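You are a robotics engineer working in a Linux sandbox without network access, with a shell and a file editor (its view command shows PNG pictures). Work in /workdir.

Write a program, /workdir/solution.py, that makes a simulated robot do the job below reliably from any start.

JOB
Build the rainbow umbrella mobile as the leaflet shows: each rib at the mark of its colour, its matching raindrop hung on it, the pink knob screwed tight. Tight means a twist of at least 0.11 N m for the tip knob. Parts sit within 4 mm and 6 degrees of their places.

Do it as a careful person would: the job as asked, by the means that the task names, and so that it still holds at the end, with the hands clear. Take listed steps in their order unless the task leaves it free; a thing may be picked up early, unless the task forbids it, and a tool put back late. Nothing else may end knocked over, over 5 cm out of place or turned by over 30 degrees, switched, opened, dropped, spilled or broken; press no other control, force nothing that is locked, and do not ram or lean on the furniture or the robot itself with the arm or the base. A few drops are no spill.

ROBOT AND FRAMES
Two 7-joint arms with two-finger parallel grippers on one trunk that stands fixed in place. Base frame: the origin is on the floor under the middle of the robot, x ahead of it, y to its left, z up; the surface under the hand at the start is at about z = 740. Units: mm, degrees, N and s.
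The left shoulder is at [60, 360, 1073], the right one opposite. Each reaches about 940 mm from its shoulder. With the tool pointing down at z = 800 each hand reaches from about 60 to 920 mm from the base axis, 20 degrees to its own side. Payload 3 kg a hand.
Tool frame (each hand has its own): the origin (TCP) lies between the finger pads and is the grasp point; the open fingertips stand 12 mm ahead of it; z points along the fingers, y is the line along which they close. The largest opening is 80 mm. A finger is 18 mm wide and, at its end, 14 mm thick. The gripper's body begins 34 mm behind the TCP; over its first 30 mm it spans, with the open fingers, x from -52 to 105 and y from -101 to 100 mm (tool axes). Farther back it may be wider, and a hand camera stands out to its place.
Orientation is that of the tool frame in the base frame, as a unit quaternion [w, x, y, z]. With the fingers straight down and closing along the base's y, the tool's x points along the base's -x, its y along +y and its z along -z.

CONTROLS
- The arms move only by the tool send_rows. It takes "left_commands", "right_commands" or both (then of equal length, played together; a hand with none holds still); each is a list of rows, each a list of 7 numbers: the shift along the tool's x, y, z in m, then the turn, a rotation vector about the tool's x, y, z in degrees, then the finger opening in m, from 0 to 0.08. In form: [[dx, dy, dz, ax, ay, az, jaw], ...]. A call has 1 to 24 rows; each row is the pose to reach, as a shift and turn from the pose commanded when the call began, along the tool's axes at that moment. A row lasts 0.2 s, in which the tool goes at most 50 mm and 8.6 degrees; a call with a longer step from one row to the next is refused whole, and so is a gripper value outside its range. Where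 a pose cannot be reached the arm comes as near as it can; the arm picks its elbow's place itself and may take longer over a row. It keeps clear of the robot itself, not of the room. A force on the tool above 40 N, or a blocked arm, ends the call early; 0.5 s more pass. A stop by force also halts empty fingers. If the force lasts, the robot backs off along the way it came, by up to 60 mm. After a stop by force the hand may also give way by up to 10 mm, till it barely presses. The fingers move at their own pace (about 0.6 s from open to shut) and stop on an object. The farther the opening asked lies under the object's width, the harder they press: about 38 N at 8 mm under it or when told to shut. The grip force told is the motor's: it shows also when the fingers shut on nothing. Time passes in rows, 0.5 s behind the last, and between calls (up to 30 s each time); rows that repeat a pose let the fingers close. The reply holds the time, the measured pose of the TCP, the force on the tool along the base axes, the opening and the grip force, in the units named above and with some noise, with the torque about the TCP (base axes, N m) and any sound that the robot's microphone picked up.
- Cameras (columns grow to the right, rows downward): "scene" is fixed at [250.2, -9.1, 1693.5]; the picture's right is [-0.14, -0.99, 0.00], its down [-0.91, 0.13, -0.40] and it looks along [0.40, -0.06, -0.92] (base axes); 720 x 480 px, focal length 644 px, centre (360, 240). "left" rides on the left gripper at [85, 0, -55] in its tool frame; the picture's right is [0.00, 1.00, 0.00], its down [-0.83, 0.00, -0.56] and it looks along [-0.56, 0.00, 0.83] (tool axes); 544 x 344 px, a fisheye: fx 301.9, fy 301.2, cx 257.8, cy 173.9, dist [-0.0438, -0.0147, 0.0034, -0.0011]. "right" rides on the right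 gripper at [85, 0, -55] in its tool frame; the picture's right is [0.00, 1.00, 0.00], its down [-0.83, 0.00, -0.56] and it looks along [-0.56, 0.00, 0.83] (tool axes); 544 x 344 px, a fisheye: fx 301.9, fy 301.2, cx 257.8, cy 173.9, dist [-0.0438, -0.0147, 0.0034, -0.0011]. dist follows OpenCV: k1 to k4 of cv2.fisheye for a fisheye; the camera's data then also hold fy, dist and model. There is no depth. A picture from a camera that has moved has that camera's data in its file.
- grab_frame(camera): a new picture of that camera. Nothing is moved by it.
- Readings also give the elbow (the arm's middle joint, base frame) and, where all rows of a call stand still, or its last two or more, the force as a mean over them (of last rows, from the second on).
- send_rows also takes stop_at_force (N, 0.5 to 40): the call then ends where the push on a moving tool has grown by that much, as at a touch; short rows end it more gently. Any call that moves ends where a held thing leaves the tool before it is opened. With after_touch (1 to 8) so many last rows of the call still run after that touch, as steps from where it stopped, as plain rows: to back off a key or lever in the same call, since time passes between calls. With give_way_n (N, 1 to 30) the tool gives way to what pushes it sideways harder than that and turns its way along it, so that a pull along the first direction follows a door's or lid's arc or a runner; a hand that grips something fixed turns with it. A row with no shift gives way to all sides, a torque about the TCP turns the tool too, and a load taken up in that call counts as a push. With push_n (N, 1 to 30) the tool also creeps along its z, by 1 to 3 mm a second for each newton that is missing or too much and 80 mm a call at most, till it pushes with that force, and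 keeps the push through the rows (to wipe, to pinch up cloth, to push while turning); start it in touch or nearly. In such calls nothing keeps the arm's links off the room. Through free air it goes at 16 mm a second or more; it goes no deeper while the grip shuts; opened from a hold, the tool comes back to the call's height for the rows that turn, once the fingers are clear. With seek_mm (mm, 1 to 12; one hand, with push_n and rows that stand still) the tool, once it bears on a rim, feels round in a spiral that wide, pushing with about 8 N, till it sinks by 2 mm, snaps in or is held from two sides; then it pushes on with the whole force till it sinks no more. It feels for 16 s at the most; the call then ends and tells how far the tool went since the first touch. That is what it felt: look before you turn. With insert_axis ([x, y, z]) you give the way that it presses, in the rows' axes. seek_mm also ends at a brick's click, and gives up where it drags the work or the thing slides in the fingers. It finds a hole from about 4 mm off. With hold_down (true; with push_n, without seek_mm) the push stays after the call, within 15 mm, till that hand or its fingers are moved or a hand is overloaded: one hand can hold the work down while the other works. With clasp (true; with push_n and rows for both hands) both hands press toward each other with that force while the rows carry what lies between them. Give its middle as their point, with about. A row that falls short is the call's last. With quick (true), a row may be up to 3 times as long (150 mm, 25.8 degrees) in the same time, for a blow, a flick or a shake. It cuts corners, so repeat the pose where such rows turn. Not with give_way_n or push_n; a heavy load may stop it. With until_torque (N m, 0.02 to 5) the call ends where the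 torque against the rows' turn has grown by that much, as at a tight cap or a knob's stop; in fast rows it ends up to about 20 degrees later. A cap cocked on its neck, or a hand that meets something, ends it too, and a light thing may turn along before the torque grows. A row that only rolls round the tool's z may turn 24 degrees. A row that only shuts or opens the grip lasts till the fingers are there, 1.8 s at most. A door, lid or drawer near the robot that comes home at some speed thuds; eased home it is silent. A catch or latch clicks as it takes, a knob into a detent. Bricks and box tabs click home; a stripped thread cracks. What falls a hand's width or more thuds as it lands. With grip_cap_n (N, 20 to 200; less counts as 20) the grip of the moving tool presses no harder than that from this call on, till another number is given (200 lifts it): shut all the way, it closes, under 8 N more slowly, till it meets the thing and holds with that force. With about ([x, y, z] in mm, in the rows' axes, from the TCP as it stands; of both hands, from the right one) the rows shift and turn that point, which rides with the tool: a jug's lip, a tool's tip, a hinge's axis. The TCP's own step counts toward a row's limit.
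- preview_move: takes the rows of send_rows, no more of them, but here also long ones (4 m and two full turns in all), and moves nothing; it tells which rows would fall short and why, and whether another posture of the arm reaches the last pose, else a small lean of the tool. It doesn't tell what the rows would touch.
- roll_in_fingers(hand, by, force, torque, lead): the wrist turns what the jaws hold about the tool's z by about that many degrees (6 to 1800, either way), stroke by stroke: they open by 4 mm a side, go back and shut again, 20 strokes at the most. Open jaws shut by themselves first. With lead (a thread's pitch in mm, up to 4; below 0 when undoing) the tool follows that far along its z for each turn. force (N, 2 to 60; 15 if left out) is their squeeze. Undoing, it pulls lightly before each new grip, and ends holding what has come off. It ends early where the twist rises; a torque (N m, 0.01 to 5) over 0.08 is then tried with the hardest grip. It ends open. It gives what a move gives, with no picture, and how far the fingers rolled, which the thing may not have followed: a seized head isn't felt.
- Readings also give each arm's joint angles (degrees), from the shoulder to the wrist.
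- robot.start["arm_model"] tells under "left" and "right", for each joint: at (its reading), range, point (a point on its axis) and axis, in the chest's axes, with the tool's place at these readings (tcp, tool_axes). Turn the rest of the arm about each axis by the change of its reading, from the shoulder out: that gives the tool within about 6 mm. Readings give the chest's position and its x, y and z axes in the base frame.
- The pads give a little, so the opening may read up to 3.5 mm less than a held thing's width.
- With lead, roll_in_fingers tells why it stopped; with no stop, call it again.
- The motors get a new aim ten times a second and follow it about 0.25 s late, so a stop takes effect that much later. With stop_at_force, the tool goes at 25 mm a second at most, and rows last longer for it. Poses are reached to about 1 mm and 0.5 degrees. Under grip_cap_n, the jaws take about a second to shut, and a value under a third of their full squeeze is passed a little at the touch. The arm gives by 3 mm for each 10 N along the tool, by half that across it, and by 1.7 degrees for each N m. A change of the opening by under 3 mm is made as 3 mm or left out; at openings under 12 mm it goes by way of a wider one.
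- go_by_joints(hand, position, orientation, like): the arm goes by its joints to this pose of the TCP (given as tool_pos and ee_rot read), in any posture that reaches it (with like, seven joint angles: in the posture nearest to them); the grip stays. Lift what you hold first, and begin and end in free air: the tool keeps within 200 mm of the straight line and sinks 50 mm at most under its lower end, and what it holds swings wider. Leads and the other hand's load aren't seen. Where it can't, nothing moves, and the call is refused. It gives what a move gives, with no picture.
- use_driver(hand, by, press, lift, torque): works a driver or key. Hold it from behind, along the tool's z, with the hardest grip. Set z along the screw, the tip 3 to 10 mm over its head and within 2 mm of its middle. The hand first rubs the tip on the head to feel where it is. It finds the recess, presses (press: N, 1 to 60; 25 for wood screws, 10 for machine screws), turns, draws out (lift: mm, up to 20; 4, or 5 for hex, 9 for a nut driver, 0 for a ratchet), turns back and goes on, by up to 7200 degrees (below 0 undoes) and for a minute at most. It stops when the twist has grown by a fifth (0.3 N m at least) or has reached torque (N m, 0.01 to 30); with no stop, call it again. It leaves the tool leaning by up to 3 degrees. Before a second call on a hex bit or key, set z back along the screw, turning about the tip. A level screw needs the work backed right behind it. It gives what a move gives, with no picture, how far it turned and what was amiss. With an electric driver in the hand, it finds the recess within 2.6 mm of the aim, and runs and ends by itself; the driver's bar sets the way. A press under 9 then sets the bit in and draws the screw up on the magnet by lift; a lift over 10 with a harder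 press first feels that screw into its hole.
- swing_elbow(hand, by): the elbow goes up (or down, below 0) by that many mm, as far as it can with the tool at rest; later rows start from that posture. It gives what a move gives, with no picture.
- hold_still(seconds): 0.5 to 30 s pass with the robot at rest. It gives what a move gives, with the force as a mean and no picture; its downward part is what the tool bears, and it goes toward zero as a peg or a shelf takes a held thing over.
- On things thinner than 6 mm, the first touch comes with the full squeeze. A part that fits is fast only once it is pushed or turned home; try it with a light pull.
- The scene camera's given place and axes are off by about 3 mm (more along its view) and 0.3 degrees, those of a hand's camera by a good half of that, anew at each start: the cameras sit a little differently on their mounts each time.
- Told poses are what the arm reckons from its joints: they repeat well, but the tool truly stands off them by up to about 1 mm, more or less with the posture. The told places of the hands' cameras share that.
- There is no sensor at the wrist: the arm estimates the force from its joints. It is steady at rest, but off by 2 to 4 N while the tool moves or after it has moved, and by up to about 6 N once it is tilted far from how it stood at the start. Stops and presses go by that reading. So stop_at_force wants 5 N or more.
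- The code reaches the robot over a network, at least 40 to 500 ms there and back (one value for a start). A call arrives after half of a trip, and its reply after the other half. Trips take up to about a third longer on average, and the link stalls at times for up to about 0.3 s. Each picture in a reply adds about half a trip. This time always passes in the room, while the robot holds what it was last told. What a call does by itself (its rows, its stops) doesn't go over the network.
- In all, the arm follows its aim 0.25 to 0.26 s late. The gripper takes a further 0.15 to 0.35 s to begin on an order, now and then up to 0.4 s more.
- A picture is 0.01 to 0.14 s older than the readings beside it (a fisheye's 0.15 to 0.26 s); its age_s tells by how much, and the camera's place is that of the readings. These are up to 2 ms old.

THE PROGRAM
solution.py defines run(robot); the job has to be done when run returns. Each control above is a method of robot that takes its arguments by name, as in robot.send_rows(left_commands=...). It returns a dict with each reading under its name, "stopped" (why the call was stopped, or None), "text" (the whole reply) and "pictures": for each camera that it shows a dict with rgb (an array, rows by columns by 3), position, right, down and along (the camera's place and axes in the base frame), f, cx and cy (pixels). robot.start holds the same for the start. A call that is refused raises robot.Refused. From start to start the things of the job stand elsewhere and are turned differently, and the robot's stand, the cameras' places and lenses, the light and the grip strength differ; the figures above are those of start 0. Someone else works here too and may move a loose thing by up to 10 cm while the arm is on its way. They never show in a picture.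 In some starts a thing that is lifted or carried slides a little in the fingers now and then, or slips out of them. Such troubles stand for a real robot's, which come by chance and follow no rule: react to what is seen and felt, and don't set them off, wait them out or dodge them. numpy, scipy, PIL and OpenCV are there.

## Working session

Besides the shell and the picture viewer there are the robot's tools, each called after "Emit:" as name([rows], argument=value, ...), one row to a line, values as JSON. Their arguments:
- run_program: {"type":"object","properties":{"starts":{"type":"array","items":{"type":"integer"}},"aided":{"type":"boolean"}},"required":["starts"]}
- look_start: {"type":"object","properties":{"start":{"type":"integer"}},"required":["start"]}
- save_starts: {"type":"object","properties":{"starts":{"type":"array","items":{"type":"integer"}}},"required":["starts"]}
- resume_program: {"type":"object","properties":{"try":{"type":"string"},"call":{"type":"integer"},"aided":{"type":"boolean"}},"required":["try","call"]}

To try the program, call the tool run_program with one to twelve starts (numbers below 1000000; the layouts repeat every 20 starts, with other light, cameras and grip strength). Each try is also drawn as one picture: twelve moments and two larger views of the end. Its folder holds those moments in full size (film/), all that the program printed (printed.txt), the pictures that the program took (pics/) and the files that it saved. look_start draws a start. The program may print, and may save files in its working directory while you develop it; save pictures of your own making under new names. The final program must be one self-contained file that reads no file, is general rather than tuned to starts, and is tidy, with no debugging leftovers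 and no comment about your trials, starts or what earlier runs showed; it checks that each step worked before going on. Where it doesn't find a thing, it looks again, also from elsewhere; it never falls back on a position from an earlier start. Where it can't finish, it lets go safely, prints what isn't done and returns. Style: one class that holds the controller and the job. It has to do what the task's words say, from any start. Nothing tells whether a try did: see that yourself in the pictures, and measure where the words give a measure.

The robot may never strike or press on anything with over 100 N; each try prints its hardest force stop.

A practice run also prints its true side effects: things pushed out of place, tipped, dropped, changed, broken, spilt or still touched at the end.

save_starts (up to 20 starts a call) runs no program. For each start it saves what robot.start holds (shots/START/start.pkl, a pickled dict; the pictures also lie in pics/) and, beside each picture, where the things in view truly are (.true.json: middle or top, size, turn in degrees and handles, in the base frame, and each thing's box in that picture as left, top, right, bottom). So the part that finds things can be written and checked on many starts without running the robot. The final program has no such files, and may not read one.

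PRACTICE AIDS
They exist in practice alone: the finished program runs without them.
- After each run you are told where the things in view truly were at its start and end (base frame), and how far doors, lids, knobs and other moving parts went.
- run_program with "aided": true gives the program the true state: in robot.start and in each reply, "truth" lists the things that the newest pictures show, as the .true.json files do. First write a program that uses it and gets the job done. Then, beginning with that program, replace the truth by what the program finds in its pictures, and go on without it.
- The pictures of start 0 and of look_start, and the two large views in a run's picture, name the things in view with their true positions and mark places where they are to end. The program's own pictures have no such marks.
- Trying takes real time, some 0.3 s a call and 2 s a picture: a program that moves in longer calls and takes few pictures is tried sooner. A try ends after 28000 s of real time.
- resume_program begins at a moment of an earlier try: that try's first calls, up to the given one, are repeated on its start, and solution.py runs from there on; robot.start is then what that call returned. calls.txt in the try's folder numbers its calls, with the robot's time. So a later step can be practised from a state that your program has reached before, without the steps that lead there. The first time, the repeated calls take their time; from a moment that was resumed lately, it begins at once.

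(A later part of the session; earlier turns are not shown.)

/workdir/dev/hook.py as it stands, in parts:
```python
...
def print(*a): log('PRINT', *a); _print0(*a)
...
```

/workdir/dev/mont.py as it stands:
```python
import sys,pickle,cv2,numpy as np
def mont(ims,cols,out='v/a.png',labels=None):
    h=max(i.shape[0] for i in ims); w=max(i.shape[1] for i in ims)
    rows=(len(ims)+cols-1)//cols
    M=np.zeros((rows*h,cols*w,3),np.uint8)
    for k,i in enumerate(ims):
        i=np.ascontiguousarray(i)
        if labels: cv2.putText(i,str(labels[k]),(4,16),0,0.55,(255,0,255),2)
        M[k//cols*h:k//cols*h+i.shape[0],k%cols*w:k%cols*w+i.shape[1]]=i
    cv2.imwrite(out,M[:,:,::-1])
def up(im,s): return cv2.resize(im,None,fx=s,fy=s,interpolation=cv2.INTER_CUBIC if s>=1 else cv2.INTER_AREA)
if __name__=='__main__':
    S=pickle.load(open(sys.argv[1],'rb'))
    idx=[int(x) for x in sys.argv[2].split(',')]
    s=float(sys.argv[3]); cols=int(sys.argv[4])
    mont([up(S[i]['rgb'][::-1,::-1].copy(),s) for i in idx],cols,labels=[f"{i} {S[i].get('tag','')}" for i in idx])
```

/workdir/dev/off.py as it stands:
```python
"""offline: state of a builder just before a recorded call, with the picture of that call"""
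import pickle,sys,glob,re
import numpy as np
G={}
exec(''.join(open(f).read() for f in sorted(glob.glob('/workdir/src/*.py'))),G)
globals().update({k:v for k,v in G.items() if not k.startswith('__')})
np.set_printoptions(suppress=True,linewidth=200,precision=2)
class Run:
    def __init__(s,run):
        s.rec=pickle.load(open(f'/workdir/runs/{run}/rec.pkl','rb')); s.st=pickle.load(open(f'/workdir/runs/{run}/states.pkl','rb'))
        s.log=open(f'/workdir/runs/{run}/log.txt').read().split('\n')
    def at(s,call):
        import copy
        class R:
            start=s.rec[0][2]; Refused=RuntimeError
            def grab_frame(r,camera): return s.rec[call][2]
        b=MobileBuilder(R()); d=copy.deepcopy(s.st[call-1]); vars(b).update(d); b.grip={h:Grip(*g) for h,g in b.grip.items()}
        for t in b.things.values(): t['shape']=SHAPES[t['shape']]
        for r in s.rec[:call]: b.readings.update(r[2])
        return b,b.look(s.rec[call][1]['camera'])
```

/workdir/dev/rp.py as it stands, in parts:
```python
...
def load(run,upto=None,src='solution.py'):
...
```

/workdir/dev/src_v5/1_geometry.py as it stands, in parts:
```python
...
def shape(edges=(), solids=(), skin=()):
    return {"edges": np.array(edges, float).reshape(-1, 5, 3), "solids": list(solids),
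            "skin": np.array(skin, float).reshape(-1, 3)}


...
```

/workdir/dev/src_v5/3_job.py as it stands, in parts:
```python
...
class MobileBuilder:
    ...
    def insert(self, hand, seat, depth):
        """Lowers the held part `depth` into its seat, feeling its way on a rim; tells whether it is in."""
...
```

Emit:
run_program(starts=[800,801,802,803,804,805,806,807,808,809])

```text
start 800: the program ran to its end; ended at 866 s after 415 calls; force stops 0; side effects: none; picture: runs/062_start800/film.png
truly, at the start (base frame, mm): mobile stand middle [576.0, -27.0, 824.0], turned 145.0 degrees; umbrella rib middle [495.0, 183.0, 779.0], turned 90.0 degrees; raindrop pendant middle [600.0, -287.0, 784.0], turned -90.0 degrees; umbrella rib middle [600.0, 183.0, 779.0], turned 90.0 degrees; raindrop pendant middle [664.0, -287.0, 784.0], turned -90.0 degrees; umbrella rib middle [705.0, 183.0, 779.0], turned 90.0 degrees; raindrop pendant middle [504.0, -223.0, 784.0], turned -90.0 degrees; umbrella rib middle [565.0, 183.0, 779.0], turned 90.0 degrees; raindrop pendant middle [568.0, -223.0, 784.0], turned -90.0 degrees; umbrella rib middle [670.0, 183.0, 779.0], turned 90.0 degrees; raindrop pendant middle [632.0, -223.0, 784.0], turned -90.0 degrees; umbrella rib middle [530.0, 183.0, 779.0], turned 90.0 degrees; raindrop pendant middle [696.0, -223.0, 784.0], turned -90.0 degrees; umbrella rib middle [635.0, 183.0, 779.0], turned 90.0 degrees; raindrop pendant middle [536.0, -287.0, 784.0], turned -90.0 degrees; crown ring middle [430.0, -223.0, 746.0], turned -35.0 degrees
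truly, at the end (base frame, mm): mobile stand middle [547.0, -32.0, 824.0], turned 38.0 degrees; umbrella rib middle [491.0, -5.0, 850.0], turned 154.0 degrees; raindrop pendant middle [454.0, 14.0, 821.0], turned -114.0 degrees; umbrella rib middle [491.0, -59.0, 850.0], turned -155.0 degrees; raindrop pendant middle [453.0, -76.0, 821.0], turned -63.0 degrees; umbrella rib middle [532.0, -92.0, 850.0], turned -104.0 degrees; raindrop pendant middle [522.0, -131.0, 821.0], turned -15.0 degrees; umbrella rib middle [585.0, -81.0, 849.0], turned -52.0 degrees; raindrop pendant middle [610.0, -114.0, 821.0], turned -146.0 degrees; umbrella rib middle [609.0, -32.0, 850.0], turned 0.0 degrees; raindrop pendant middle [651.0, -32.0, 821.0], turned -91.0 degrees; umbrella rib middle [585.0, 16.0, 850.0], turned 52.0 degrees; raindrop pendant middle [611.0, 49.0, 821.0], turned -41.0 degrees; umbrella rib middle [533.0, 28.0, 849.0], turned 103.0 degrees; raindrop pendant middle [524.0, 69.0, 821.0], turned -167.0 degrees; crown ring middle [547.0, -32.0, 892.0], turned -38.0 degrees

start 801: the program ran to its end; ended at 1186 s after 463 calls; force stops 0; side effects: none; picture: runs/062_start801/film.png
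truly, at the start (base frame, mm): mobile stand middle [661.0, -86.0, 824.0], turned 44.0 degrees; umbrella rib middle [495.0, 183.0, 779.0], turned 90.0 degrees; raindrop pendant middle [600.0, -287.0, 784.0], turned -90.0 degrees; umbrella rib middle [600.0, 183.0, 779.0], turned 90.0 degrees; raindrop pendant middle [664.0, -287.0, 784.0], turned -90.0 degrees; umbrella rib middle [705.0, 183.0, 779.0], turned 90.0 degrees; raindrop pendant middle [504.0, -223.0, 784.0], turned -90.0 degrees; umbrella rib middle [565.0, 183.0, 779.0], turned 90.0 degrees; raindrop pendant middle [568.0, -223.0, 784.0], turned -90.0 degrees; umbrella rib middle [670.0, 183.0, 779.0], turned 90.0 degrees; raindrop pendant middle [632.0, -223.0, 784.0], turned -90.0 degrees; umbrella rib middle [530.0, 183.0, 779.0], turned 90.0 degrees; raindrop pendant middle [696.0, -223.0, 784.0], turned -90.0 degrees; umbrella rib middle [635.0, 183.0, 779.0], turned 90.0 degrees; raindrop pendant middle [536.0, -287.0, 784.0], turned -90.0 degrees; crown ring middle [567.0, 61.0, 746.0], turned 117.0 degrees
truly, at the end (base frame, mm): mobile stand middle [549.0, -43.0, 824.0], turned -8.0 degrees; umbrella rib middle [530.0, 17.0, 850.0], turned 108.0 degrees; raindrop pendant middle [517.0, 56.0, 821.0], turned -161.0 degrees; umbrella rib middle [491.0, -21.0, 850.0], turned 159.0 degrees; raindrop pendant middle [452.0, -6.0, 821.0], turned -110.0 degrees; umbrella rib middle [496.0, -75.0, 850.0], turned -148.0 degrees; raindrop pendant middle [461.0, -98.0, 821.0], turned -58.0 degrees; umbrella rib middle [541.0, -104.0, 850.0], turned -98.0 degrees; raindrop pendant middle [535.0, -146.0, 821.0], turned -6.0 degrees; umbrella rib middle [592.0, -87.0, 849.0], turned -46.0 degrees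; raindrop pendant middle [621.0, -118.0, 821.0], turned -136.0 degrees; umbrella rib middle [611.0, -37.0, 850.0], turned 6.0 degrees; raindrop pendant middle [653.0, -32.0, 821.0], turned -84.0 degrees; umbrella rib middle [583.0, 10.0, 849.0], turned 58.0 degrees; raindrop pendant middle [605.0, 44.0, 821.0], turned -33.0 degrees; crown ring middle [550.0, -43.0, 892.0], turned 111.0 degrees
green raindrop: the green raindrop hangs askew

start 802: the program ran to its end; ended at 1226 s after 523 calls; force stops 1, the hardest at 40 N; side effects: none; picture: runs/062_start802/film.png
truly, at the start (base frame, mm): mobile stand middle [694.0, -203.0, 824.0], turned -7.0 degrees; umbrella rib middle [545.0, 83.0, 779.0], turned 90.0 degrees; raindrop pendant middle [650.0, -387.0, 784.0], turned -90.0 degrees; umbrella rib middle [650.0, 83.0, 779.0], turned 90.0 degrees; raindrop pendant middle [714.0, -387.0, 784.0], turned -90.0 degrees; umbrella rib middle [755.0, 83.0, 779.0], turned 90.0 degrees; raindrop pendant middle [554.0, -323.0, 784.0], turned -90.0 degrees; umbrella rib middle [615.0, 83.0, 779.0], turned 90.0 degrees; raindrop pendant middle [618.0, -323.0, 784.0], turned -90.0 degrees; umbrella rib middle [720.0, 83.0, 779.0], turned 90.0 degrees; raindrop pendant middle [682.0, -323.0, 784.0], turned -90.0 degrees; umbrella rib middle [580.0, 83.0, 779.0], turned 90.0 degrees; raindrop pendant middle [746.0, -323.0, 784.0], turned -90.0 degrees; umbrella rib middle [685.0, 83.0, 779.0], turned 90.0 degrees; raindrop pendant middle [586.0, -387.0, 784.0], turned -90.0 degrees; crown ring middle [623.0, -31.0, 746.0], turned -62.0 degrees
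truly, at the end (base frame, mm): mobile stand middle [591.0, -143.0, 824.0], turned -121.0 degrees; umbrella rib middle [653.0, -149.0, 850.0], turned -5.0 degrees; raindrop pendant middle [695.0, -152.0, 821.0], turned -96.0 degrees; umbrella rib middle [635.0, -98.0, 850.0], turned 46.0 degrees; raindrop pendant middle [664.0, -68.0, 821.0], turned -43.0 degrees; umbrella rib middle [583.0, -81.0, 850.0], turned 97.0 degrees; raindrop pendant middle [578.0, -40.0, 821.0], turned -172.0 degrees; umbrella rib middle [538.0, -111.0, 850.0], turned 149.0 degrees; raindrop pendant middle [502.0, -89.0, 821.0], turned -119.0 degrees; umbrella rib middle [533.0, -164.0, 850.0], turned -160.0 degrees; raindrop pendant middle [494.0, -178.0, 821.0], turned -67.0 degrees; umbrella rib middle [572.0, -202.0, 850.0], turned -108.0 degrees; raindrop pendant middle [559.0, -241.0, 821.0], turned -18.0 degrees; umbrella rib middle [626.0, -195.0, 849.0], turned -57.0 degrees; raindrop pendant middle [649.0, -230.0, 821.0], turned -146.0 degrees; crown ring middle [591.0, -143.0, 892.0], turned -131.0 degrees
orange rib: the orange rib has slipped out
orange rib: the orange rib had to be laid out

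start 803: the program ran to its end; ended at 912 s after 429 calls; force stops 0; side effects: none; picture: runs/062_start803/film.png
truly, at the start (base frame, mm): mobile stand middle [729.0, -33.0, 824.0], turned 63.0 degrees; umbrella rib middle [545.0, 183.0, 779.0], turned 90.0 degrees; raindrop pendant middle [650.0, -287.0, 784.0], turned -90.0 degrees; umbrella rib middle [650.0, 183.0, 779.0], turned 90.0 degrees; raindrop pendant middle [714.0, -287.0, 784.0], turned -90.0 degrees; umbrella rib middle [755.0, 183.0, 779.0], turned 90.0 degrees; raindrop pendant middle [554.0, -223.0, 784.0], turned -90.0 degrees; umbrella rib middle [615.0, 183.0, 779.0], turned 90.0 degrees; raindrop pendant middle [618.0, -223.0, 784.0], turned -90.0 degrees; umbrella rib middle [720.0, 183.0, 779.0], turned 90.0 degrees; raindrop pendant middle [682.0, -223.0, 784.0], turned -90.0 degrees; umbrella rib middle [580.0, 183.0, 779.0], turned 90.0 degrees; raindrop pendant middle [746.0, -223.0, 784.0], turned -90.0 degrees; umbrella rib middle [685.0, 183.0, 779.0], turned 90.0 degrees; raindrop pendant middle [586.0, -287.0, 784.0], turned -90.0 degrees; crown ring middle [520.0, 54.0, 746.0], turned -22.0 degrees
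truly, at the end (base frame, mm): mobile stand middle [558.0, -39.0, 824.0], turned -86.0 degrees; umbrella rib middle [613.0, -8.0, 849.0], turned 30.0 degrees; raindrop pendant middle [649.0, 13.0, 821.0], turned -61.0 degrees; umbrella rib middle [568.0, 23.0, 850.0], turned 82.0 degrees; raindrop pendant middle [574.0, 64.0, 821.0], turned -9.0 degrees; umbrella rib middle [516.0, 7.0, 850.0], turned 132.0 degrees; raindrop pendant middle [488.0, 38.0, 821.0], turned -140.0 degrees; umbrella rib middle [496.0, -43.0, 850.0], turned -177.0 degrees; raindrop pendant middle [455.0, -45.0, 821.0], turned -87.0 degrees; umbrella rib middle [523.0, -90.0, 850.0], turned -125.0 degrees; raindrop pendant middle [500.0, -124.0, 821.0], turned -33.0 degrees; umbrella rib middle [576.0, -98.0, 850.0], turned -73.0 degrees; raindrop pendant middle [588.0, -137.0, 821.0], turned -165.0 degrees; umbrella rib middle [616.0, -62.0, 849.0], turned -22.0 degrees; raindrop pendant middle [655.0, -78.0, 821.0], turned -113.0 degrees; crown ring middle [558.0, -39.0, 892.0], turned -157.0 degrees

start 804: the program ran to its end; ended at 1091 s after 510 calls; force stops 0; side effects: none; picture: runs/062_start804/film.png
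truly, at the start (base frame, mm): mobile stand middle [531.0, -134.0, 824.0], turned -175.0 degrees; umbrella rib middle [445.0, 133.0, 779.0], turned 90.0 degrees; raindrop pendant middle [550.0, -337.0, 784.0], turned -90.0 degrees; umbrella rib middle [550.0, 133.0, 779.0], turned 90.0 degrees; raindrop pendant middle [614.0, -337.0, 784.0], turned -90.0 degrees; umbrella rib middle [655.0, 133.0, 779.0], turned 90.0 degrees; raindrop pendant middle [454.0, -273.0, 784.0], turned -90.0 degrees; umbrella rib middle [515.0, 133.0, 779.0], turned 90.0 degrees; raindrop pendant middle [518.0, -273.0, 784.0], turned -90.0 degrees; umbrella rib middle [620.0, 133.0, 779.0], turned 90.0 degrees; raindrop pendant middle [582.0, -273.0, 784.0], turned -90.0 degrees; umbrella rib middle [480.0, 133.0, 779.0], turned 90.0 degrees; raindrop pendant middle [646.0, -273.0, 784.0], turned -90.0 degrees; umbrella rib middle [585.0, 133.0, 779.0], turned 90.0 degrees; raindrop pendant middle [486.0, -337.0, 784.0], turned -90.0 degrees; crown ring middle [412.0, 1.0, 746.0], turned -65.0 degrees
truly, at the end (base frame, mm): mobile stand middle [546.0, -93.0, 824.0], turned 74.0 degrees; umbrella rib middle [484.0, -104.0, 850.0], turned -171.0 degrees; raindrop pendant middle [443.0, -110.0, 821.0], turned -81.0 degrees; umbrella rib middle [515.0, -147.0, 850.0], turned -120.0 degrees; raindrop pendant middle [494.0, -183.0, 821.0], turned -28.0 degrees; umbrella rib middle [570.0, -150.0, 850.0], turned -67.0 degrees; raindrop pendant middle [586.0, -189.0, 821.0], turned -160.0 degrees; umbrella rib middle [605.0, -110.0, 850.0], turned -16.0 degrees; raindrop pendant middle [644.0, -121.0, 821.0], turned -110.0 degrees; umbrella rib middle [596.0, -57.0, 850.0], turned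 36.0 degrees; raindrop pendant middle [629.0, -33.0, 821.0], turned -55.0 degrees; umbrella rib middle [550.0, -31.0, 850.0], turned 86.0 degrees; raindrop pendant middle [552.0, 11.0, 821.0], turned 180.0 degrees; umbrella rib middle [499.0, -52.0, 849.0], turned 138.0 degrees; raindrop pendant middle [468.0, -24.0, 821.0], turned -134.0 degrees; crown ring middle [546.0, -93.0, 892.0], turned -144.0 degrees
orange raindrop: the orange raindrop did not go over its hook
blue raindrop: the blue raindrop hangs askew

start 805: the program ran to its end; ended at 1042 s after 416 calls; force stops 0; side effects: none; picture: runs/062_start805/film.png
truly, at the start (base frame, mm): mobile stand middle [622.0, -4.0, 824.0], turned -161.0 degrees; umbrella rib middle [495.0, 183.0, 779.0], turned 90.0 degrees; raindrop pendant middle [600.0, -287.0, 784.0], turned -90.0 degrees; umbrella rib middle [600.0, 183.0, 779.0], turned 90.0 degrees; raindrop pendant middle [664.0, -287.0, 784.0], turned -90.0 degrees; umbrella rib middle [705.0, 183.0, 779.0], turned 90.0 degrees; raindrop pendant middle [504.0, -223.0, 784.0], turned -90.0 degrees; umbrella rib middle [565.0, 183.0, 779.0], turned 90.0 degrees; raindrop pendant middle [568.0, -223.0, 784.0], turned -90.0 degrees; umbrella rib middle [670.0, 183.0, 779.0], turned 90.0 degrees; raindrop pendant middle [632.0, -223.0, 784.0], turned -90.0 degrees; umbrella rib middle [530.0, 183.0, 779.0], turned 90.0 degrees; raindrop pendant middle [696.0, -223.0, 784.0], turned -90.0 degrees; umbrella rib middle [635.0, 183.0, 779.0], turned 90.0 degrees; raindrop pendant middle [536.0, -287.0, 784.0], turned -90.0 degrees; crown ring middle [760.0, 34.0, 746.0], turned 20.0 degrees
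truly, at the end (base frame, mm): mobile stand middle [551.0, -48.0, 824.0], turned -4.0 degrees; umbrella rib middle [527.0, 10.0, 850.0], turned 112.0 degrees; raindrop pendant middle [512.0, 47.0, 821.0], turned -158.0 degrees; umbrella rib middle [491.0, -30.0, 850.0], turned 163.0 degrees; raindrop pendant middle [452.0, -18.0, 821.0], turned -107.0 degrees; umbrella rib middle [499.0, -83.0, 850.0], turned -146.0 degrees; raindrop pendant middle [466.0, -106.0, 821.0], turned -53.0 degrees; umbrella rib middle [546.0, -110.0, 850.0], turned -94.0 degrees; raindrop pendant middle [544.0, -152.0, 821.0], turned 175.0 degrees; umbrella rib middle [596.0, -90.0, 850.0], turned -42.0 degrees; raindrop pendant middle [627.0, -118.0, 821.0], turned -131.0 degrees; umbrella rib middle [612.0, -38.0, 850.0], turned 9.0 degrees; raindrop pendant middle [653.0, -31.0, 821.0], turned -80.0 degrees; umbrella rib middle [582.0, 6.0, 849.0], turned 60.0 degrees; raindrop pendant middle [603.0, 42.0, 821.0], turned -29.0 degrees; crown ring middle [550.0, -48.0, 892.0], turned 58.0 degrees

start 806: the program ran to its end; ended at 1273 s after 575 calls; force stops 0; side effects: none; picture: runs/062_start806/film.png
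truly, at the start (base frame, mm): mobile stand middle [696.0, -31.0, 824.0], turned 31.0 degrees; umbrella rib middle [495.0, 183.0, 779.0], turned 90.0 degrees; raindrop pendant middle [600.0, -287.0, 784.0], turned -90.0 degrees; umbrella rib middle [600.0, 183.0, 779.0], turned 90.0 degrees; raindrop pendant middle [664.0, -287.0, 784.0], turned -90.0 degrees; umbrella rib middle [705.0, 183.0, 779.0], turned 90.0 degrees; raindrop pendant middle [504.0, -223.0, 784.0], turned -90.0 degrees; umbrella rib middle [565.0, 183.0, 779.0], turned 90.0 degrees; raindrop pendant middle [568.0, -223.0, 784.0], turned -90.0 degrees; umbrella rib middle [670.0, 183.0, 779.0], turned 90.0 degrees; raindrop pendant middle [632.0, -223.0, 784.0], turned -90.0 degrees; umbrella rib middle [530.0, 183.0, 779.0], turned 90.0 degrees; raindrop pendant middle [696.0, -223.0, 784.0], turned -90.0 degrees; umbrella rib middle [635.0, 183.0, 779.0], turned 90.0 degrees; raindrop pendant middle [536.0, -287.0, 784.0], turned -90.0 degrees; crown ring middle [470.0, -44.0, 746.0], turned 167.0 degrees
truly, at the end (base frame, mm): mobile stand middle [557.0, -34.0, 824.0], turned -178.0 degrees; umbrella rib middle [586.0, -89.0, 850.0], turned -62.0 degrees; raindrop pendant middle [605.0, -125.0, 821.0], turned -151.0 degrees; umbrella rib middle [618.0, -46.0, 850.0], turned -11.0 degrees; raindrop pendant middle [659.0, -54.0, 821.0], turned -102.0 degrees; umbrella rib middle [605.0, 6.0, 849.0], turned 40.0 degrees; raindrop pendant middle [637.0, 33.0, 821.0], turned -50.0 degrees; umbrella rib middle [556.0, 28.0, 850.0], turned 92.0 degrees; raindrop pendant middle [554.0, 70.0, 821.0], turned -178.0 degrees; umbrella rib middle [507.0, 3.0, 850.0], turned 143.0 degrees; raindrop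 pendant middle [474.0, 28.0, 821.0], turned -126.0 degrees; umbrella rib middle [497.0, -49.0, 850.0], turned -166.0 degrees; raindrop pendant middle [457.0, -60.0, 821.0], turned -76.0 degrees; umbrella rib middle [532.0, -91.0, 849.0], turned -115.0 degrees; raindrop pendant middle [514.0, -128.0, 821.0], turned 158.0 degrees; crown ring middle [557.0, -34.0, 892.0], turned -15.0 degrees
blue raindrop: the blue raindrop has slipped out
purple raindrop: the purple raindrop has slipped out
purple raindrop: the purple raindrop had to be laid out
purple raindrop: the purple raindrop hangs askew
purple raindrop: the purple raindrop hangs askew

start 807: the program ran to its end; ended at 1114 s after 494 calls; force stops 0; side effects: none; picture: runs/062_start807/film.png
truly, at the start (base frame, mm): mobile stand middle [665.0, -96.0, 824.0], turned 156.0 degrees; umbrella rib middle [595.0, 133.0, 779.0], turned 90.0 degrees; raindrop pendant middle [700.0, -337.0, 784.0], turned -90.0 degrees; umbrella rib middle [700.0, 133.0, 779.0], turned 90.0 degrees; raindrop pendant middle [764.0, -337.0, 784.0], turned -90.0 degrees; umbrella rib middle [805.0, 133.0, 779.0], turned 90.0 degrees; raindrop pendant middle [604.0, -273.0, 784.0], turned -90.0 degrees; umbrella rib middle [665.0, 133.0, 779.0], turned 90.0 degrees; raindrop pendant middle [668.0, -273.0, 784.0], turned -90.0 degrees; umbrella rib middle [770.0, 133.0, 779.0], turned 90.0 degrees; raindrop pendant middle [732.0, -273.0, 784.0], turned -90.0 degrees; umbrella rib middle [630.0, 133.0, 779.0], turned 90.0 degrees; raindrop pendant middle [796.0, -273.0, 784.0], turned -90.0 degrees; umbrella rib middle [735.0, 133.0, 779.0], turned 90.0 degrees; raindrop pendant middle [636.0, -337.0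, 784.0], turned -90.0 degrees; crown ring middle [538.0, -11.0, 746.0], turned 65.0 degrees
truly, at the end (base frame, mm): mobile stand middle [589.0, -89.0, 824.0], turned 31.0 degrees; umbrella rib middle [536.0, -55.0, 850.0], turned 147.0 degrees; raindrop pendant middle [502.0, -32.0, 821.0], turned -122.0 degrees; umbrella rib middle [530.0, -108.0, 850.0], turned -162.0 degrees; raindrop pendant middle [491.0, -121.0, 821.0], turned -70.0 degrees; umbrella rib middle [567.0, -147.0, 850.0], turned -110.0 degrees; raindrop pendant middle [553.0, -186.0, 821.0], turned -20.0 degrees; umbrella rib middle [621.0, -142.0, 850.0], turned -59.0 degrees; raindrop pendant middle [642.0, -177.0, 821.0], turned -149.0 degrees; umbrella rib middle [650.0, -96.0, 850.0], turned -7.0 degrees; raindrop pendant middle [692.0, -101.0, 821.0], turned -98.0 degrees; umbrella rib middle [633.0, -45.0, 849.0], turned 44.0 degrees; raindrop pendant middle [663.0, -16.0, 821.0], turned -46.0 degrees; umbrella rib middle [582.0, -27.0, 850.0], turned 96.0 degrees; raindrop pendant middle [578.0, 13.0, 821.0], turned -175.0 degrees; crown ring middle [589.0, -88.0, 892.0], turned -60.0 degrees

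start 808: the program ran to its end; ended at 946 s after 426 calls; force stops 0; side effects: none; picture: runs/062_start808/film.png
truly, at the start (base frame, mm): mobile stand middle [625.0, -15.0, 824.0], turned 160.0 degrees; umbrella rib middle [495.0, 183.0, 779.0], turned 90.0 degrees; raindrop pendant middle [600.0, -287.0, 784.0], turned -90.0 degrees; umbrella rib middle [600.0, 183.0, 779.0], turned 90.0 degrees; raindrop pendant middle [664.0, -287.0, 784.0], turned -90.0 degrees; umbrella rib middle [705.0, 183.0, 779.0], turned 90.0 degrees; raindrop pendant middle [504.0, -223.0, 784.0], turned -90.0 degrees; umbrella rib middle [565.0, 183.0, 779.0], turned 90.0 degrees; raindrop pendant middle [568.0, -223.0, 784.0], turned -90.0 degrees; umbrella rib middle [670.0, 183.0, 779.0], turned 90.0 degrees; raindrop pendant middle [632.0, -223.0, 784.0], turned -90.0 degrees; umbrella rib middle [530.0, 183.0, 779.0], turned 90.0 degrees; raindrop pendant middle [696.0, -223.0, 784.0], turned -90.0 degrees; umbrella rib middle [635.0, 183.0, 779.0], turned 90.0 degrees; raindrop pendant middle [536.0, -287.0, 784.0], turned -90.0 degrees; crown ring middle [758.0, -37.0, 746.0], turned 47.0 degrees
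truly, at the end (base frame, mm): mobile stand middle [552.0, -40.0, 824.0], turned -23.0 degrees; umbrella rib middle [549.0, 22.0, 850.0], turned 92.0 degrees; raindrop pendant middle [547.0, 63.0, 821.0], turned -178.0 degrees; umbrella rib middle [502.0, -3.0, 850.0], turned 144.0 degrees; raindrop pendant middle [468.0, 21.0, 821.0], turned -125.0 degrees; umbrella rib middle [492.0, -56.0, 850.0], turned -165.0 degrees; raindrop pendant middle [452.0, -67.0, 821.0], turned -75.0 degrees; umbrella rib middle [528.0, -97.0, 850.0], turned -113.0 degrees; raindrop pendant middle [511.0, -135.0, 821.0], turned -21.0 degrees; umbrella rib middle [581.0, -94.0, 850.0], turned -62.0 degrees; raindrop pendant middle [601.0, -131.0, 821.0], turned -152.0 degrees; umbrella rib middle [613.0, -51.0, 850.0], turned -10.0 degrees; raindrop pendant middle [654.0, -58.0, 821.0], turned -100.0 degrees; umbrella rib middle [599.0, 1.0, 849.0], turned 41.0 degrees; raindrop pendant middle [630.0, 29.0, 821.0], turned -48.0 degrees; crown ring middle [552.0, -40.0, 892.0], turned -54.0 degrees
red raindrop: the red raindrop hangs askew

start 809: the program ran to its end; ended at 919 s after 435 calls; force stops 0; side effects: none; picture: runs/062_start809/film.png
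truly, at the start (base frame, mm): mobile stand middle [647.0, -72.0, 824.0], turned 136.0 degrees; umbrella rib middle [545.0, 183.0, 779.0], turned 90.0 degrees; raindrop pendant middle [650.0, -287.0, 784.0], turned -90.0 degrees; umbrella rib middle [650.0, 183.0, 779.0], turned 90.0 degrees; raindrop pendant middle [714.0, -287.0, 784.0], turned -90.0 degrees; umbrella rib middle [755.0, 183.0, 779.0], turned 90.0 degrees; raindrop pendant middle [554.0, -223.0, 784.0], turned -90.0 degrees; umbrella rib middle [615.0, 183.0, 779.0], turned 90.0 degrees; raindrop pendant middle [618.0, -223.0, 784.0], turned -90.0 degrees; umbrella rib middle [720.0, 183.0, 779.0], turned 90.0 degrees; raindrop pendant middle [682.0, -223.0, 784.0], turned -90.0 degrees; umbrella rib middle [580.0, 183.0, 779.0], turned 90.0 degrees; raindrop pendant middle [746.0, -223.0, 784.0], turned -90.0 degrees; umbrella rib middle [685.0, 183.0, 779.0], turned 90.0 degrees; raindrop pendant middle [586.0, -287.0, 784.0], turned -90.0 degrees; crown ring middle [797.0, 49.0, 746.0], turned -55.0 degrees
truly, at the end (base frame, mm): mobile stand middle [567.0, -39.0, 824.0], turned 66.0 degrees; umbrella rib middle [505.0, -41.0, 850.0], turned -178.0 degrees; raindrop pendant middle [463.0, -42.0, 821.0], turned -86.0 degrees; umbrella rib middle [530.0, -89.0, 850.0], turned -127.0 degrees; raindrop pendant middle [505.0, -123.0, 821.0], turned -36.0 degrees; umbrella rib middle [583.0, -99.0, 850.0], turned -75.0 degrees; raindrop pendant middle [593.0, -139.0, 821.0], turned -167.0 degrees; umbrella rib middle [623.0, -64.0, 849.0], turned -24.0 degrees; raindrop pendant middle [661.0, -81.0, 821.0], turned -114.0 degrees; umbrella rib middle [621.0, -10.0, 850.0], turned 28.0 degrees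; raindrop pendant middle [658.0, 10.0, 821.0], turned -65.0 degrees; umbrella rib middle [578.0, 22.0, 850.0], turned 79.0 degrees; raindrop pendant middle [586.0, 63.0, 821.0], turned -10.0 degrees; umbrella rib middle [526.0, 8.0, 849.0], turned 131.0 degrees; raindrop pendant middle [499.0, 40.0, 821.0], turned -138.0 degrees; crown ring middle [567.0, -39.0, 892.0], turned 109.0 degrees
teal raindrop: the teal raindrop hangs askew
```

```bash
cd /workdir && ls runs/062_start802; grep -c . runs/062_start802/calls.txt; grep -v "send_rows$\|grab_frame$\|go_by_joints$" runs/062_start802/calls.txt | head -30; python3 - <<'E'
from PIL import Image
import glob
im=Image.open('runs/062_start802/film.png'); print(im.size)
E
ls runs/062_start802/film runs/062_start802/pics | head -40
```

```text
calls.txt
film
film.png
pics
printed.txt
solution.py
523
328 751.0 s roll_in_fingers
336 808.3 s roll_in_fingers
344 866.6 s roll_in_fingers
352 909.6 s roll_in_fingers
(1280, 1000)
runs/062_start802/film:
00_0s.png
01_39s.png
02_90s.png
03_127s.png
04_181s.png
05_253s.png
06_413s.png
07_570s.png
08_713s.png
09_867s.png
10_1076s.png
11_1226s.png

runs/062_start802/pics:
000_left.json
000_left.png
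000_right.json
000_right.png
000_scene.json
000_scene.png
005_left.json
005_left.png
007_left.json
007_left.png
012_right.json
012_right.png
015_right.json
015_right.png
019_right.json
019_right.png
037_right.json
037_right.png
054_right.json
054_right.png
066_right.json
066_right.png
070_right.json
070_right.png
080_right.json
```

View /workdir/runs/062_start802/film.png

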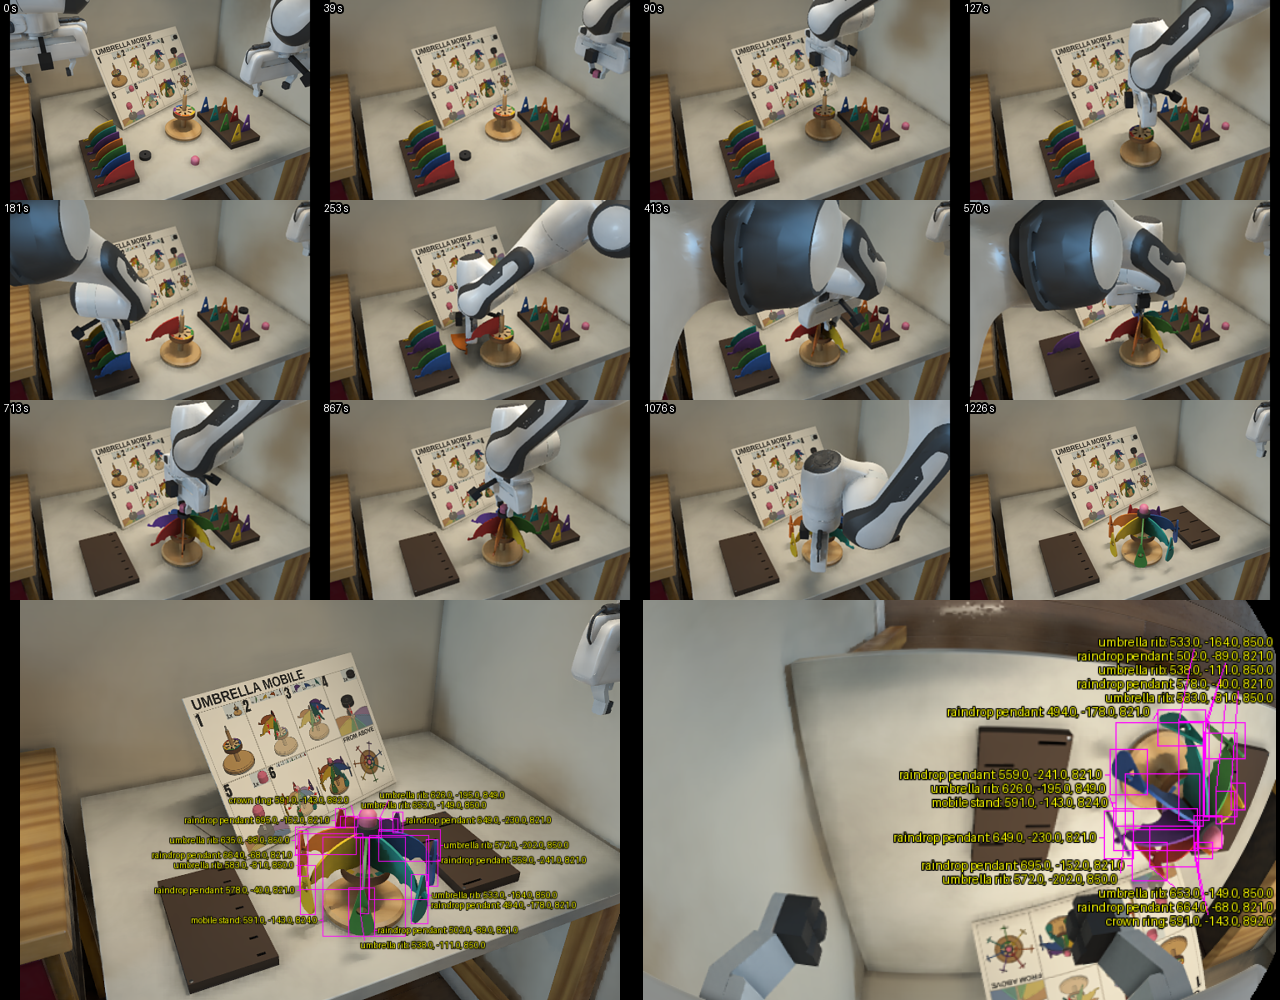

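```bash
cd /workdir && cat > dev/ends.py <<'E'
import sys,glob,json,numpy as np,cv2
sys.path.insert(0,'dev')
from mont import *
from PIL import Image
ims=[];lab=[]
for run in sorted(glob.glob('runs/'+sys.argv[1]+'*')):
    f=sorted(glob.glob(run+'/film/11_*'))[0]
    im=np.array(Image.open(f).convert('RGB'))
    c=json.load(open(run+'/pics/000_scene.json'))
    # last close view gives the site: use the last picture's camera place as a rough guide
    L={**{k:(550,-37) for k in (0,1,5,6,8,10,11,13,15,18,19)},3:(560,-37),9:(560,-37),12:(589,-87),**{k:(589,-137) for k in (2,14,16,17)},4:(544,-87),7:(589,-87)}
    x,y=L[int(run.split('start')[1])%20]
    P=np.array([x,y,835.])-c['position']; d=P@np.array(c['along']); s=im.shape[1]/720
    u=(P@np.array(c['right'])/d*c['f']+c['cx'])*s; v=(P@np.array(c['down'])/d*c['f']+c['cy'])*s; r=150/d*c['f']*s
    M=np.array([[160/r,0,160-u*160/r],[0,160/r,160-v*160/r]])
    ims.append(cv2.warpAffine(im,M,(320,320),flags=cv2.INTER_CUBIC)); lab.append(run.split('start')[1])
mont(ims,5,labels=lab)
E
python3 dev/ends.py 062
```

```text
(no output)
```

View /workdir/v/a.png

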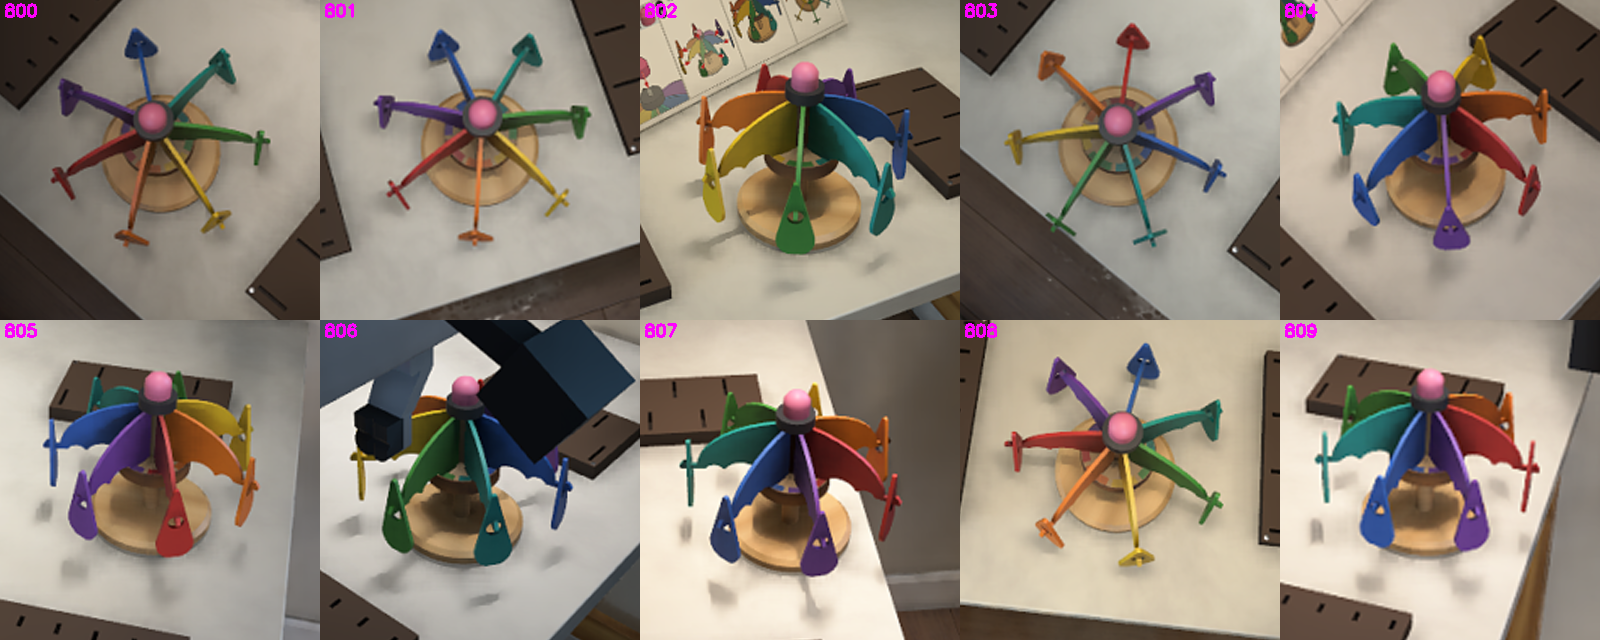

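```bash
cd /workdir && python3 - <<'E'
import pickle,glob,numpy as np
for run in sorted(glob.glob('runs/059*')+glob.glob('runs/061*')):
    rec=pickle.load(open(run+'/rec.pkl','rb'))
    ks=[k for k,r in enumerate(rec) if r[0]=='roll_in_fingers']
    k=ks[-1]; h=rec[k][1]['hand']
    t=[l for l in rec[k][2]['text'].split('\n') if 'roll' in l or 'twist' in l]
    out=[]
    for j in range(k+1,k+16):
        c=rec[j][1].get(h+'_commands')
        if c and abs(c[-1][5]-60)<0.5 and c[-1][6]==0: out.append((j,rec[j-1][2][h+'_moment'][2],rec[j][2][h+'_moment'][2],rec[j+1][2][h+'_moment'][2],rec[j][2][h+'_ft_force'][2]))
    print(run[5:],len(ks),' / '.join(t)[:170],out)
E
sed -n 420,450p runs/061_start744/log.txt | cut -c1-170; head -30 dev/kn4.py
```

```text
059_start711 4 fingers rolled: 546.0 / stopped: the twist at the wrist rose to the torque asked for [(266, 0.07, 0.05, -0.06, -0.9)]
059_start715 4 fingers rolled: 272.0 / stopped: the twist at the wrist rose to the torque asked for [(286, 0.2, 0.15, 0.12, 0.3)]
059_start717 4 fingers rolled: 335.0 / stopped: the twist at the wrist rose to the torque asked for [(272, 0.22, 0.27, 0.09, 0.3)]
059_start718 4 fingers rolled: 600.0 [(261, 0.23, 0.26, 0.11, 1.0)]
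059_start719 4 fingers rolled: 364.0 / stopped: the twist at the wrist rose to the torque asked for [(256, -0.06, 0.05, 0.0, -1.5)]
059_start723 4 fingers rolled: 272.0 / stopped: the twist at the wrist rose to the torque asked for [(270, -0.03, 0.1, 0.09, 0.7)]
059_start724 5 fingers rolled: 365.0 / stopped: the twist at the wrist rose to the torque asked for [(293, -0.05, 0.11, -0.12, 2.0)]
059_start727 4 fingers rolled: 313.0 / stopped: the twist at the wrist rose to the torque asked for [(262, 0.06, 0.03, -0.04, 0.1)]
059_start729 4 fingers rolled: 256.0 / stopped: the twist at the wrist rose to the torque asked for [(257, 0.12, 0.14, 0.08, -0.3)]
059_start732 4 fingers rolled: 358.0 / stopped: the twist at the wrist rose to the torque asked for [(272, -0.1, -0.15, -0.26, -1.0)]
061_start744 4 fingers rolled: 363.0 / stopped: the twist at the wrist rose to the torque asked for [(270, -0.12, -0.12, -0.3, -0.1)]
061_start764 4 fingers rolled: 268.0 / stopped: the twist at the wrist rose to the torque asked for [(270, -0.18, 0.02, -0.09, 0.6)]
061_start784 4 fingers rolled: 344.0 / stopped: the twist at the wrist rose to the torque asked for [(280, 0.0, 0.09, -0.08, 0.8)]
   fit119 stand None x1 v1 d [ 0.87 -0.62 -0.04  0.    0.   -0.07] share 0.97 n 33 at [545.8 -93.4 828.5 -76.1   0.   -0. ]
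   fit120 knob 7 x1 v1 d [ 0.41 -0.17 -2.59  0.03  0.    0.  ] share 0.86 n 65 at [545.8 -93.8 900.3 -76.1   0.    0. ]
#258 send r 3  p [546.  -93.3 961.3] F [-0.1 -0.6 -0.7] M -0.29 w 42.0 t 656.7 
#259 send r 12 {'stop_at_force': 8.0} p [545.9 -93.  915.5] F [-1.4 -0.3 -0.5] M -0.12 w 42.0 t 659.9 
#260 roll r 0 {'hand': 'right', 'by': 720, 'force': 15.0, 'torque': 0.22, 'lead': 1.2} p [544.2 -92.3 914.8] F [-0.6 -0.8 -0.9] M -0.25 w 38.8 t 712.4 STOP the twist at t
     text: fingers rolled: 363.0 | strokes: 6
#261 send r 2  p [544.2 -92.3 914.7] F [-0.6 -0.6 -0.9] M -0.24 w 41.8 t 714.0 
#262 send r 6  p [545.  -92.6 959.5] F [-1.4 -0.1 -0.5] M -0.24 w 41.8 t 716.0 
#263 send r 4  p [544.9 -92.5 959.3] F [-1.1 -0.3 -0.4] M -0.25 w 41.8 t 717.6 
#264 go_b r 0 {'hand': 'right', 'position': [544.9, -92.5, 959.3], 'orientation': [0.001, -0.618, 0.786, 0.002], 'like': [28.790927624764084, 9.5, 0.0, 124.7, -3.5, 46.3,
#265 send r 3  p [545.5 -93.7 960. ] F [-0.6 -0.2 -0.2] M -0.13 w 41.8 t 720.5 
#266 picture right
   fit121 stand None x10 v1 d [ 0.87 -2.6  -0.01 -0.01 -0.01 -0.75] share 0.11 n 93 at [543.5 -94.8 828.  -76.8  -0.   -0. ]
   fit122 stand None x10 v1 d [-0.23  0.    0.24 -0.06  0.03 -1.07] share 0.63 n 523 at [544.1 -94.2 828.2 128.9   0.   -0.1]
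   fit123 stand None x10 v1 d [-10.13  -7.05   0.23  -0.06   0.03  -6.07] share 0.62 n 520 at [544.1 -94.2 828.2 128.9   0.   -0.1]
   fit124 stand None x10 v1 d [-8.14  9.24  0.23 -0.06  0.03 -1.07] share 0.62 n 521 at [544.1 -94.2 828.2 128.9   0.   -0.1]
   fit125 stand None x10 v1 d [ 5.77 10.35  0.24 -0.06  0.04  8.93] share 0.62 n 518 at [544.2 -94.2 828.2 128.9   0.   -0.1]
   fit126 stand None x1 v1 d [-0.01  0.52 -0.02 -0.    0.   -0.17] share 0.92 n 35 at [543.8 -94.5 828.  128.8   0.   -0. ]
   fit127 knob 7 x1 v1 d [-0.17  0.31 -0.97 -0.03  0.02  0.  ] share 0.79 n 60 at [543.6 -94.8 899.3 128.8   0.   -0. ]
#267 send r 3  p [543.7 -94.5 959.9] F [-0.1  0.1  0.4] M -0.25 w 41.8 t 723.9 
#268 send r 12 {'stop_at_force': 8.0} p [544.  -94.3 914.5] F [ 0.  -1.8  0.5] M -0.11 w 41.8 t 727.0 
#269 send r 2  p [543.8 -94.3 914.5] F [-1.4 -1.   0.4] M -0.12 w 24.5 t 728.6 
#270 send r 9  p [544.2 -94.8 914.5] F [-0.2 -0.3 -0.1] M -0.12 w 24.5 t 731.2 
#271 send r 2  p [544.3 -94.8 914.5] F [ 0.6 -0.7  0.2] M -0.3 w 41.5 t 732.8 
#272 send r 6  p [544.  -94.3 959.3] F [ 0.3 -0.9 -0.5] M -0.28 w 41.5 t 734.8 
#273 send r 8  p [544.4 -95.1 958.9] F [-1.2 -0.7 -1. ] M -0.22 w 41.5 t 737.2 
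#274 send r 3  p [544.3 -94.2 960.9] F [-0.2 -0.6  0.1] M -0.24 w 41.5 t 738.6 
#275 picture right
   fit128 stand None x10 v1 d [-0.34  0.04  0.07 -0.   -0.02 -7.78] share 0.16 n 141 at [543.9 -94.8 828.1 121.   -0.    0. ]
   fit129 stand None x10 v1 d [-0.44 -0.26  0.44 -0.    0.05  0.37] share 0.57 n 490 at [544.1 -94.5 828.4  70.4   0.   -0. ]
   fit130 stand None x10 v1 d [-10.77   7.37   0.43  -0.     0.05  -4.63] share 0.57 n 488 at [544.1 -94.5 828.4  70.4   0.   -0. ]
import sys; sys.path.insert(0,'dev')
from off import *
def pts(op):
    P=[]
    for _,lo,hi,_ in hand_shape(op)['solids']:
        g=np.stack(np.meshgrid(*[np.linspace(a,b,max(2,int((b-a)/3))) for a,b in zip(lo,hi)]),-1).reshape(-1,3); P.append(g)
    return np.vstack(P)
for m in range(-80,61,10):
    knob=shift(z=5)@turn(y=m)@inv(KNOB_MIDDLE)   # in A's frame
    out=[]
    for op in (39,47):
      for ang in (90,270):
        B=knob@shift(z=16)@turn(z=ang)@turn(x=180)
        P=carry(B,pts(op)); r=[]
        for k,(_,lo,hi,_) in enumerate(hand_shape(25.1)['solids']):
            gap=np.maximum(lo-P,P-hi); r.append((norm(np.maximum(gap,0),axis=1)+np.minimum(gap.max(1),0)).min())
        out.append('fingers %.1f body %.1f'%(min(r[3:9]),min(r[:3]+r[9:])))
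    print(m,out[0],'|',out[2])
```

```bash
cd /workdir && grep -l "until_torque" dev/*.py dev/src_v*/* runs/*/solution.py | head -20; grep -n "until_torque\|TIGHT" dev/src_v1/3_job.py dev/src_v2/3_job.py | head; ls *.md *.txt dev/*.md dev/*.txt 2>/dev/null; ls runs | head -70 | tr '\n' ' '
```

```text
dev/x5.py
runs/014_start109/solution.py
dev/src_v1/3_job.py:13:TIGHT = 0.11
dev/src_v1/3_job.py:631:        """Runs the knob home, then turns on till the whole stand turns along, which takes well over TIGHT."""
dev/src_v1/3_job.py:647:                reply = self.call("roll_in_fingers", hand=hand, by=720, force=15.0, torque=2 * TIGHT, lead=PITCH)
dev/src_v2/3_job.py:13:TIGHT = 0.11
dev/src_v2/3_job.py:876:        """Runs the knob home, then turns on till the whole stand turns along, which takes well over TIGHT."""
dev/src_v2/3_job.py:892:                reply = self.call("roll_in_fingers", hand=hand, by=720, force=15.0, torque=2 * TIGHT, lead=PITCH)
002_start0 003_start0 004_start0 004_start20 004_start40 005_start1 005_start2 005_start3 005_start4 005_start5 005_start6 005_start7 005_start8 006_start0 007_start0 008_start0 009_start11 009_start7 010_start7 011_start7 012_start100 012_start109 012_start111 012_start116 013_start109 014_start109 015_start200 015_start201 015_start204 015_start207 015_start209 015_start211 015_start212 015_start216 016_start302 016_start303 016_start305 016_start306 016_start308 016_start310 016_start313 016_start314 016_start315 016_start317 016_start318 016_start319 017_start305 017_start310 017_start313 018_start0 018_start11 018_start2 018_start3 018_start4 018_start7 019_start0 019_start2 019_start3 019_start4 020_start400 020_start401 020_start402 020_start403 020_start404 020_start407 020_start409 020_start412 021_start0 021_start1 021_start11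 
```

```bash
cd /workdir && cat dev/x5.py; cat runs/014_start109/printed.txt | cut -c1-200 | tail -50
```

```text
def experiment(robot):
    b = restore(robot, '012_start109', 190); h = 'right'
    b.things['ring']['pose'] = upright(b.pose('stand'), HUB_TOP + 57); b.mounted += ['ring', 'knob']
    def go(a, **kw):
        y0 = bearing(b.tool(h)[:3, 0]); n = max(2, int(abs(a) / 3))
        b.send(h, [b.tool(h) @ turn(z=a * (k + 1) / n) for k in range(n)], **kw)
        m = b.readings[h + '_moment'][2]; f = b.readings[h + '_ft_force'][2]; st = b.readings['stopped']
        b.look(h)
        log('YAW', a, kw, 'turned %.1f' % wrap(y0 - bearing(b.tool(h)[:3, 0])), 'M', m, 'Fz', f, 'z', b.tool(h)[2, 3], bool(st), [(t['centre'], t['yaw']) for t in b.readings.get('truth', []) if 'stand' in t['name']])
    for t in (0.05, 0.1, 0.15, 0.2):
        go(-30, until_torque=t); go(30, until_torque=t)
    go(-40)
    b.set_fingers(h, 0.0)
    for t in (0.1, 0.15, 0.2, 0.25, 0.3, 0.4):
        go(21, until_torque=t)
    b.set_fingers(h, 42.0); go(-70); go(-70); b.set_fingers(h, 0.0)
    for t in (0.2, 0.3, 0.4, 0.5, 0.7, 1.0):
        go(24, until_torque=t, push_n=15.0)
    b.set_fingers(h, 42.0)
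    b.rise(h, 60.0); b.look(h)
```

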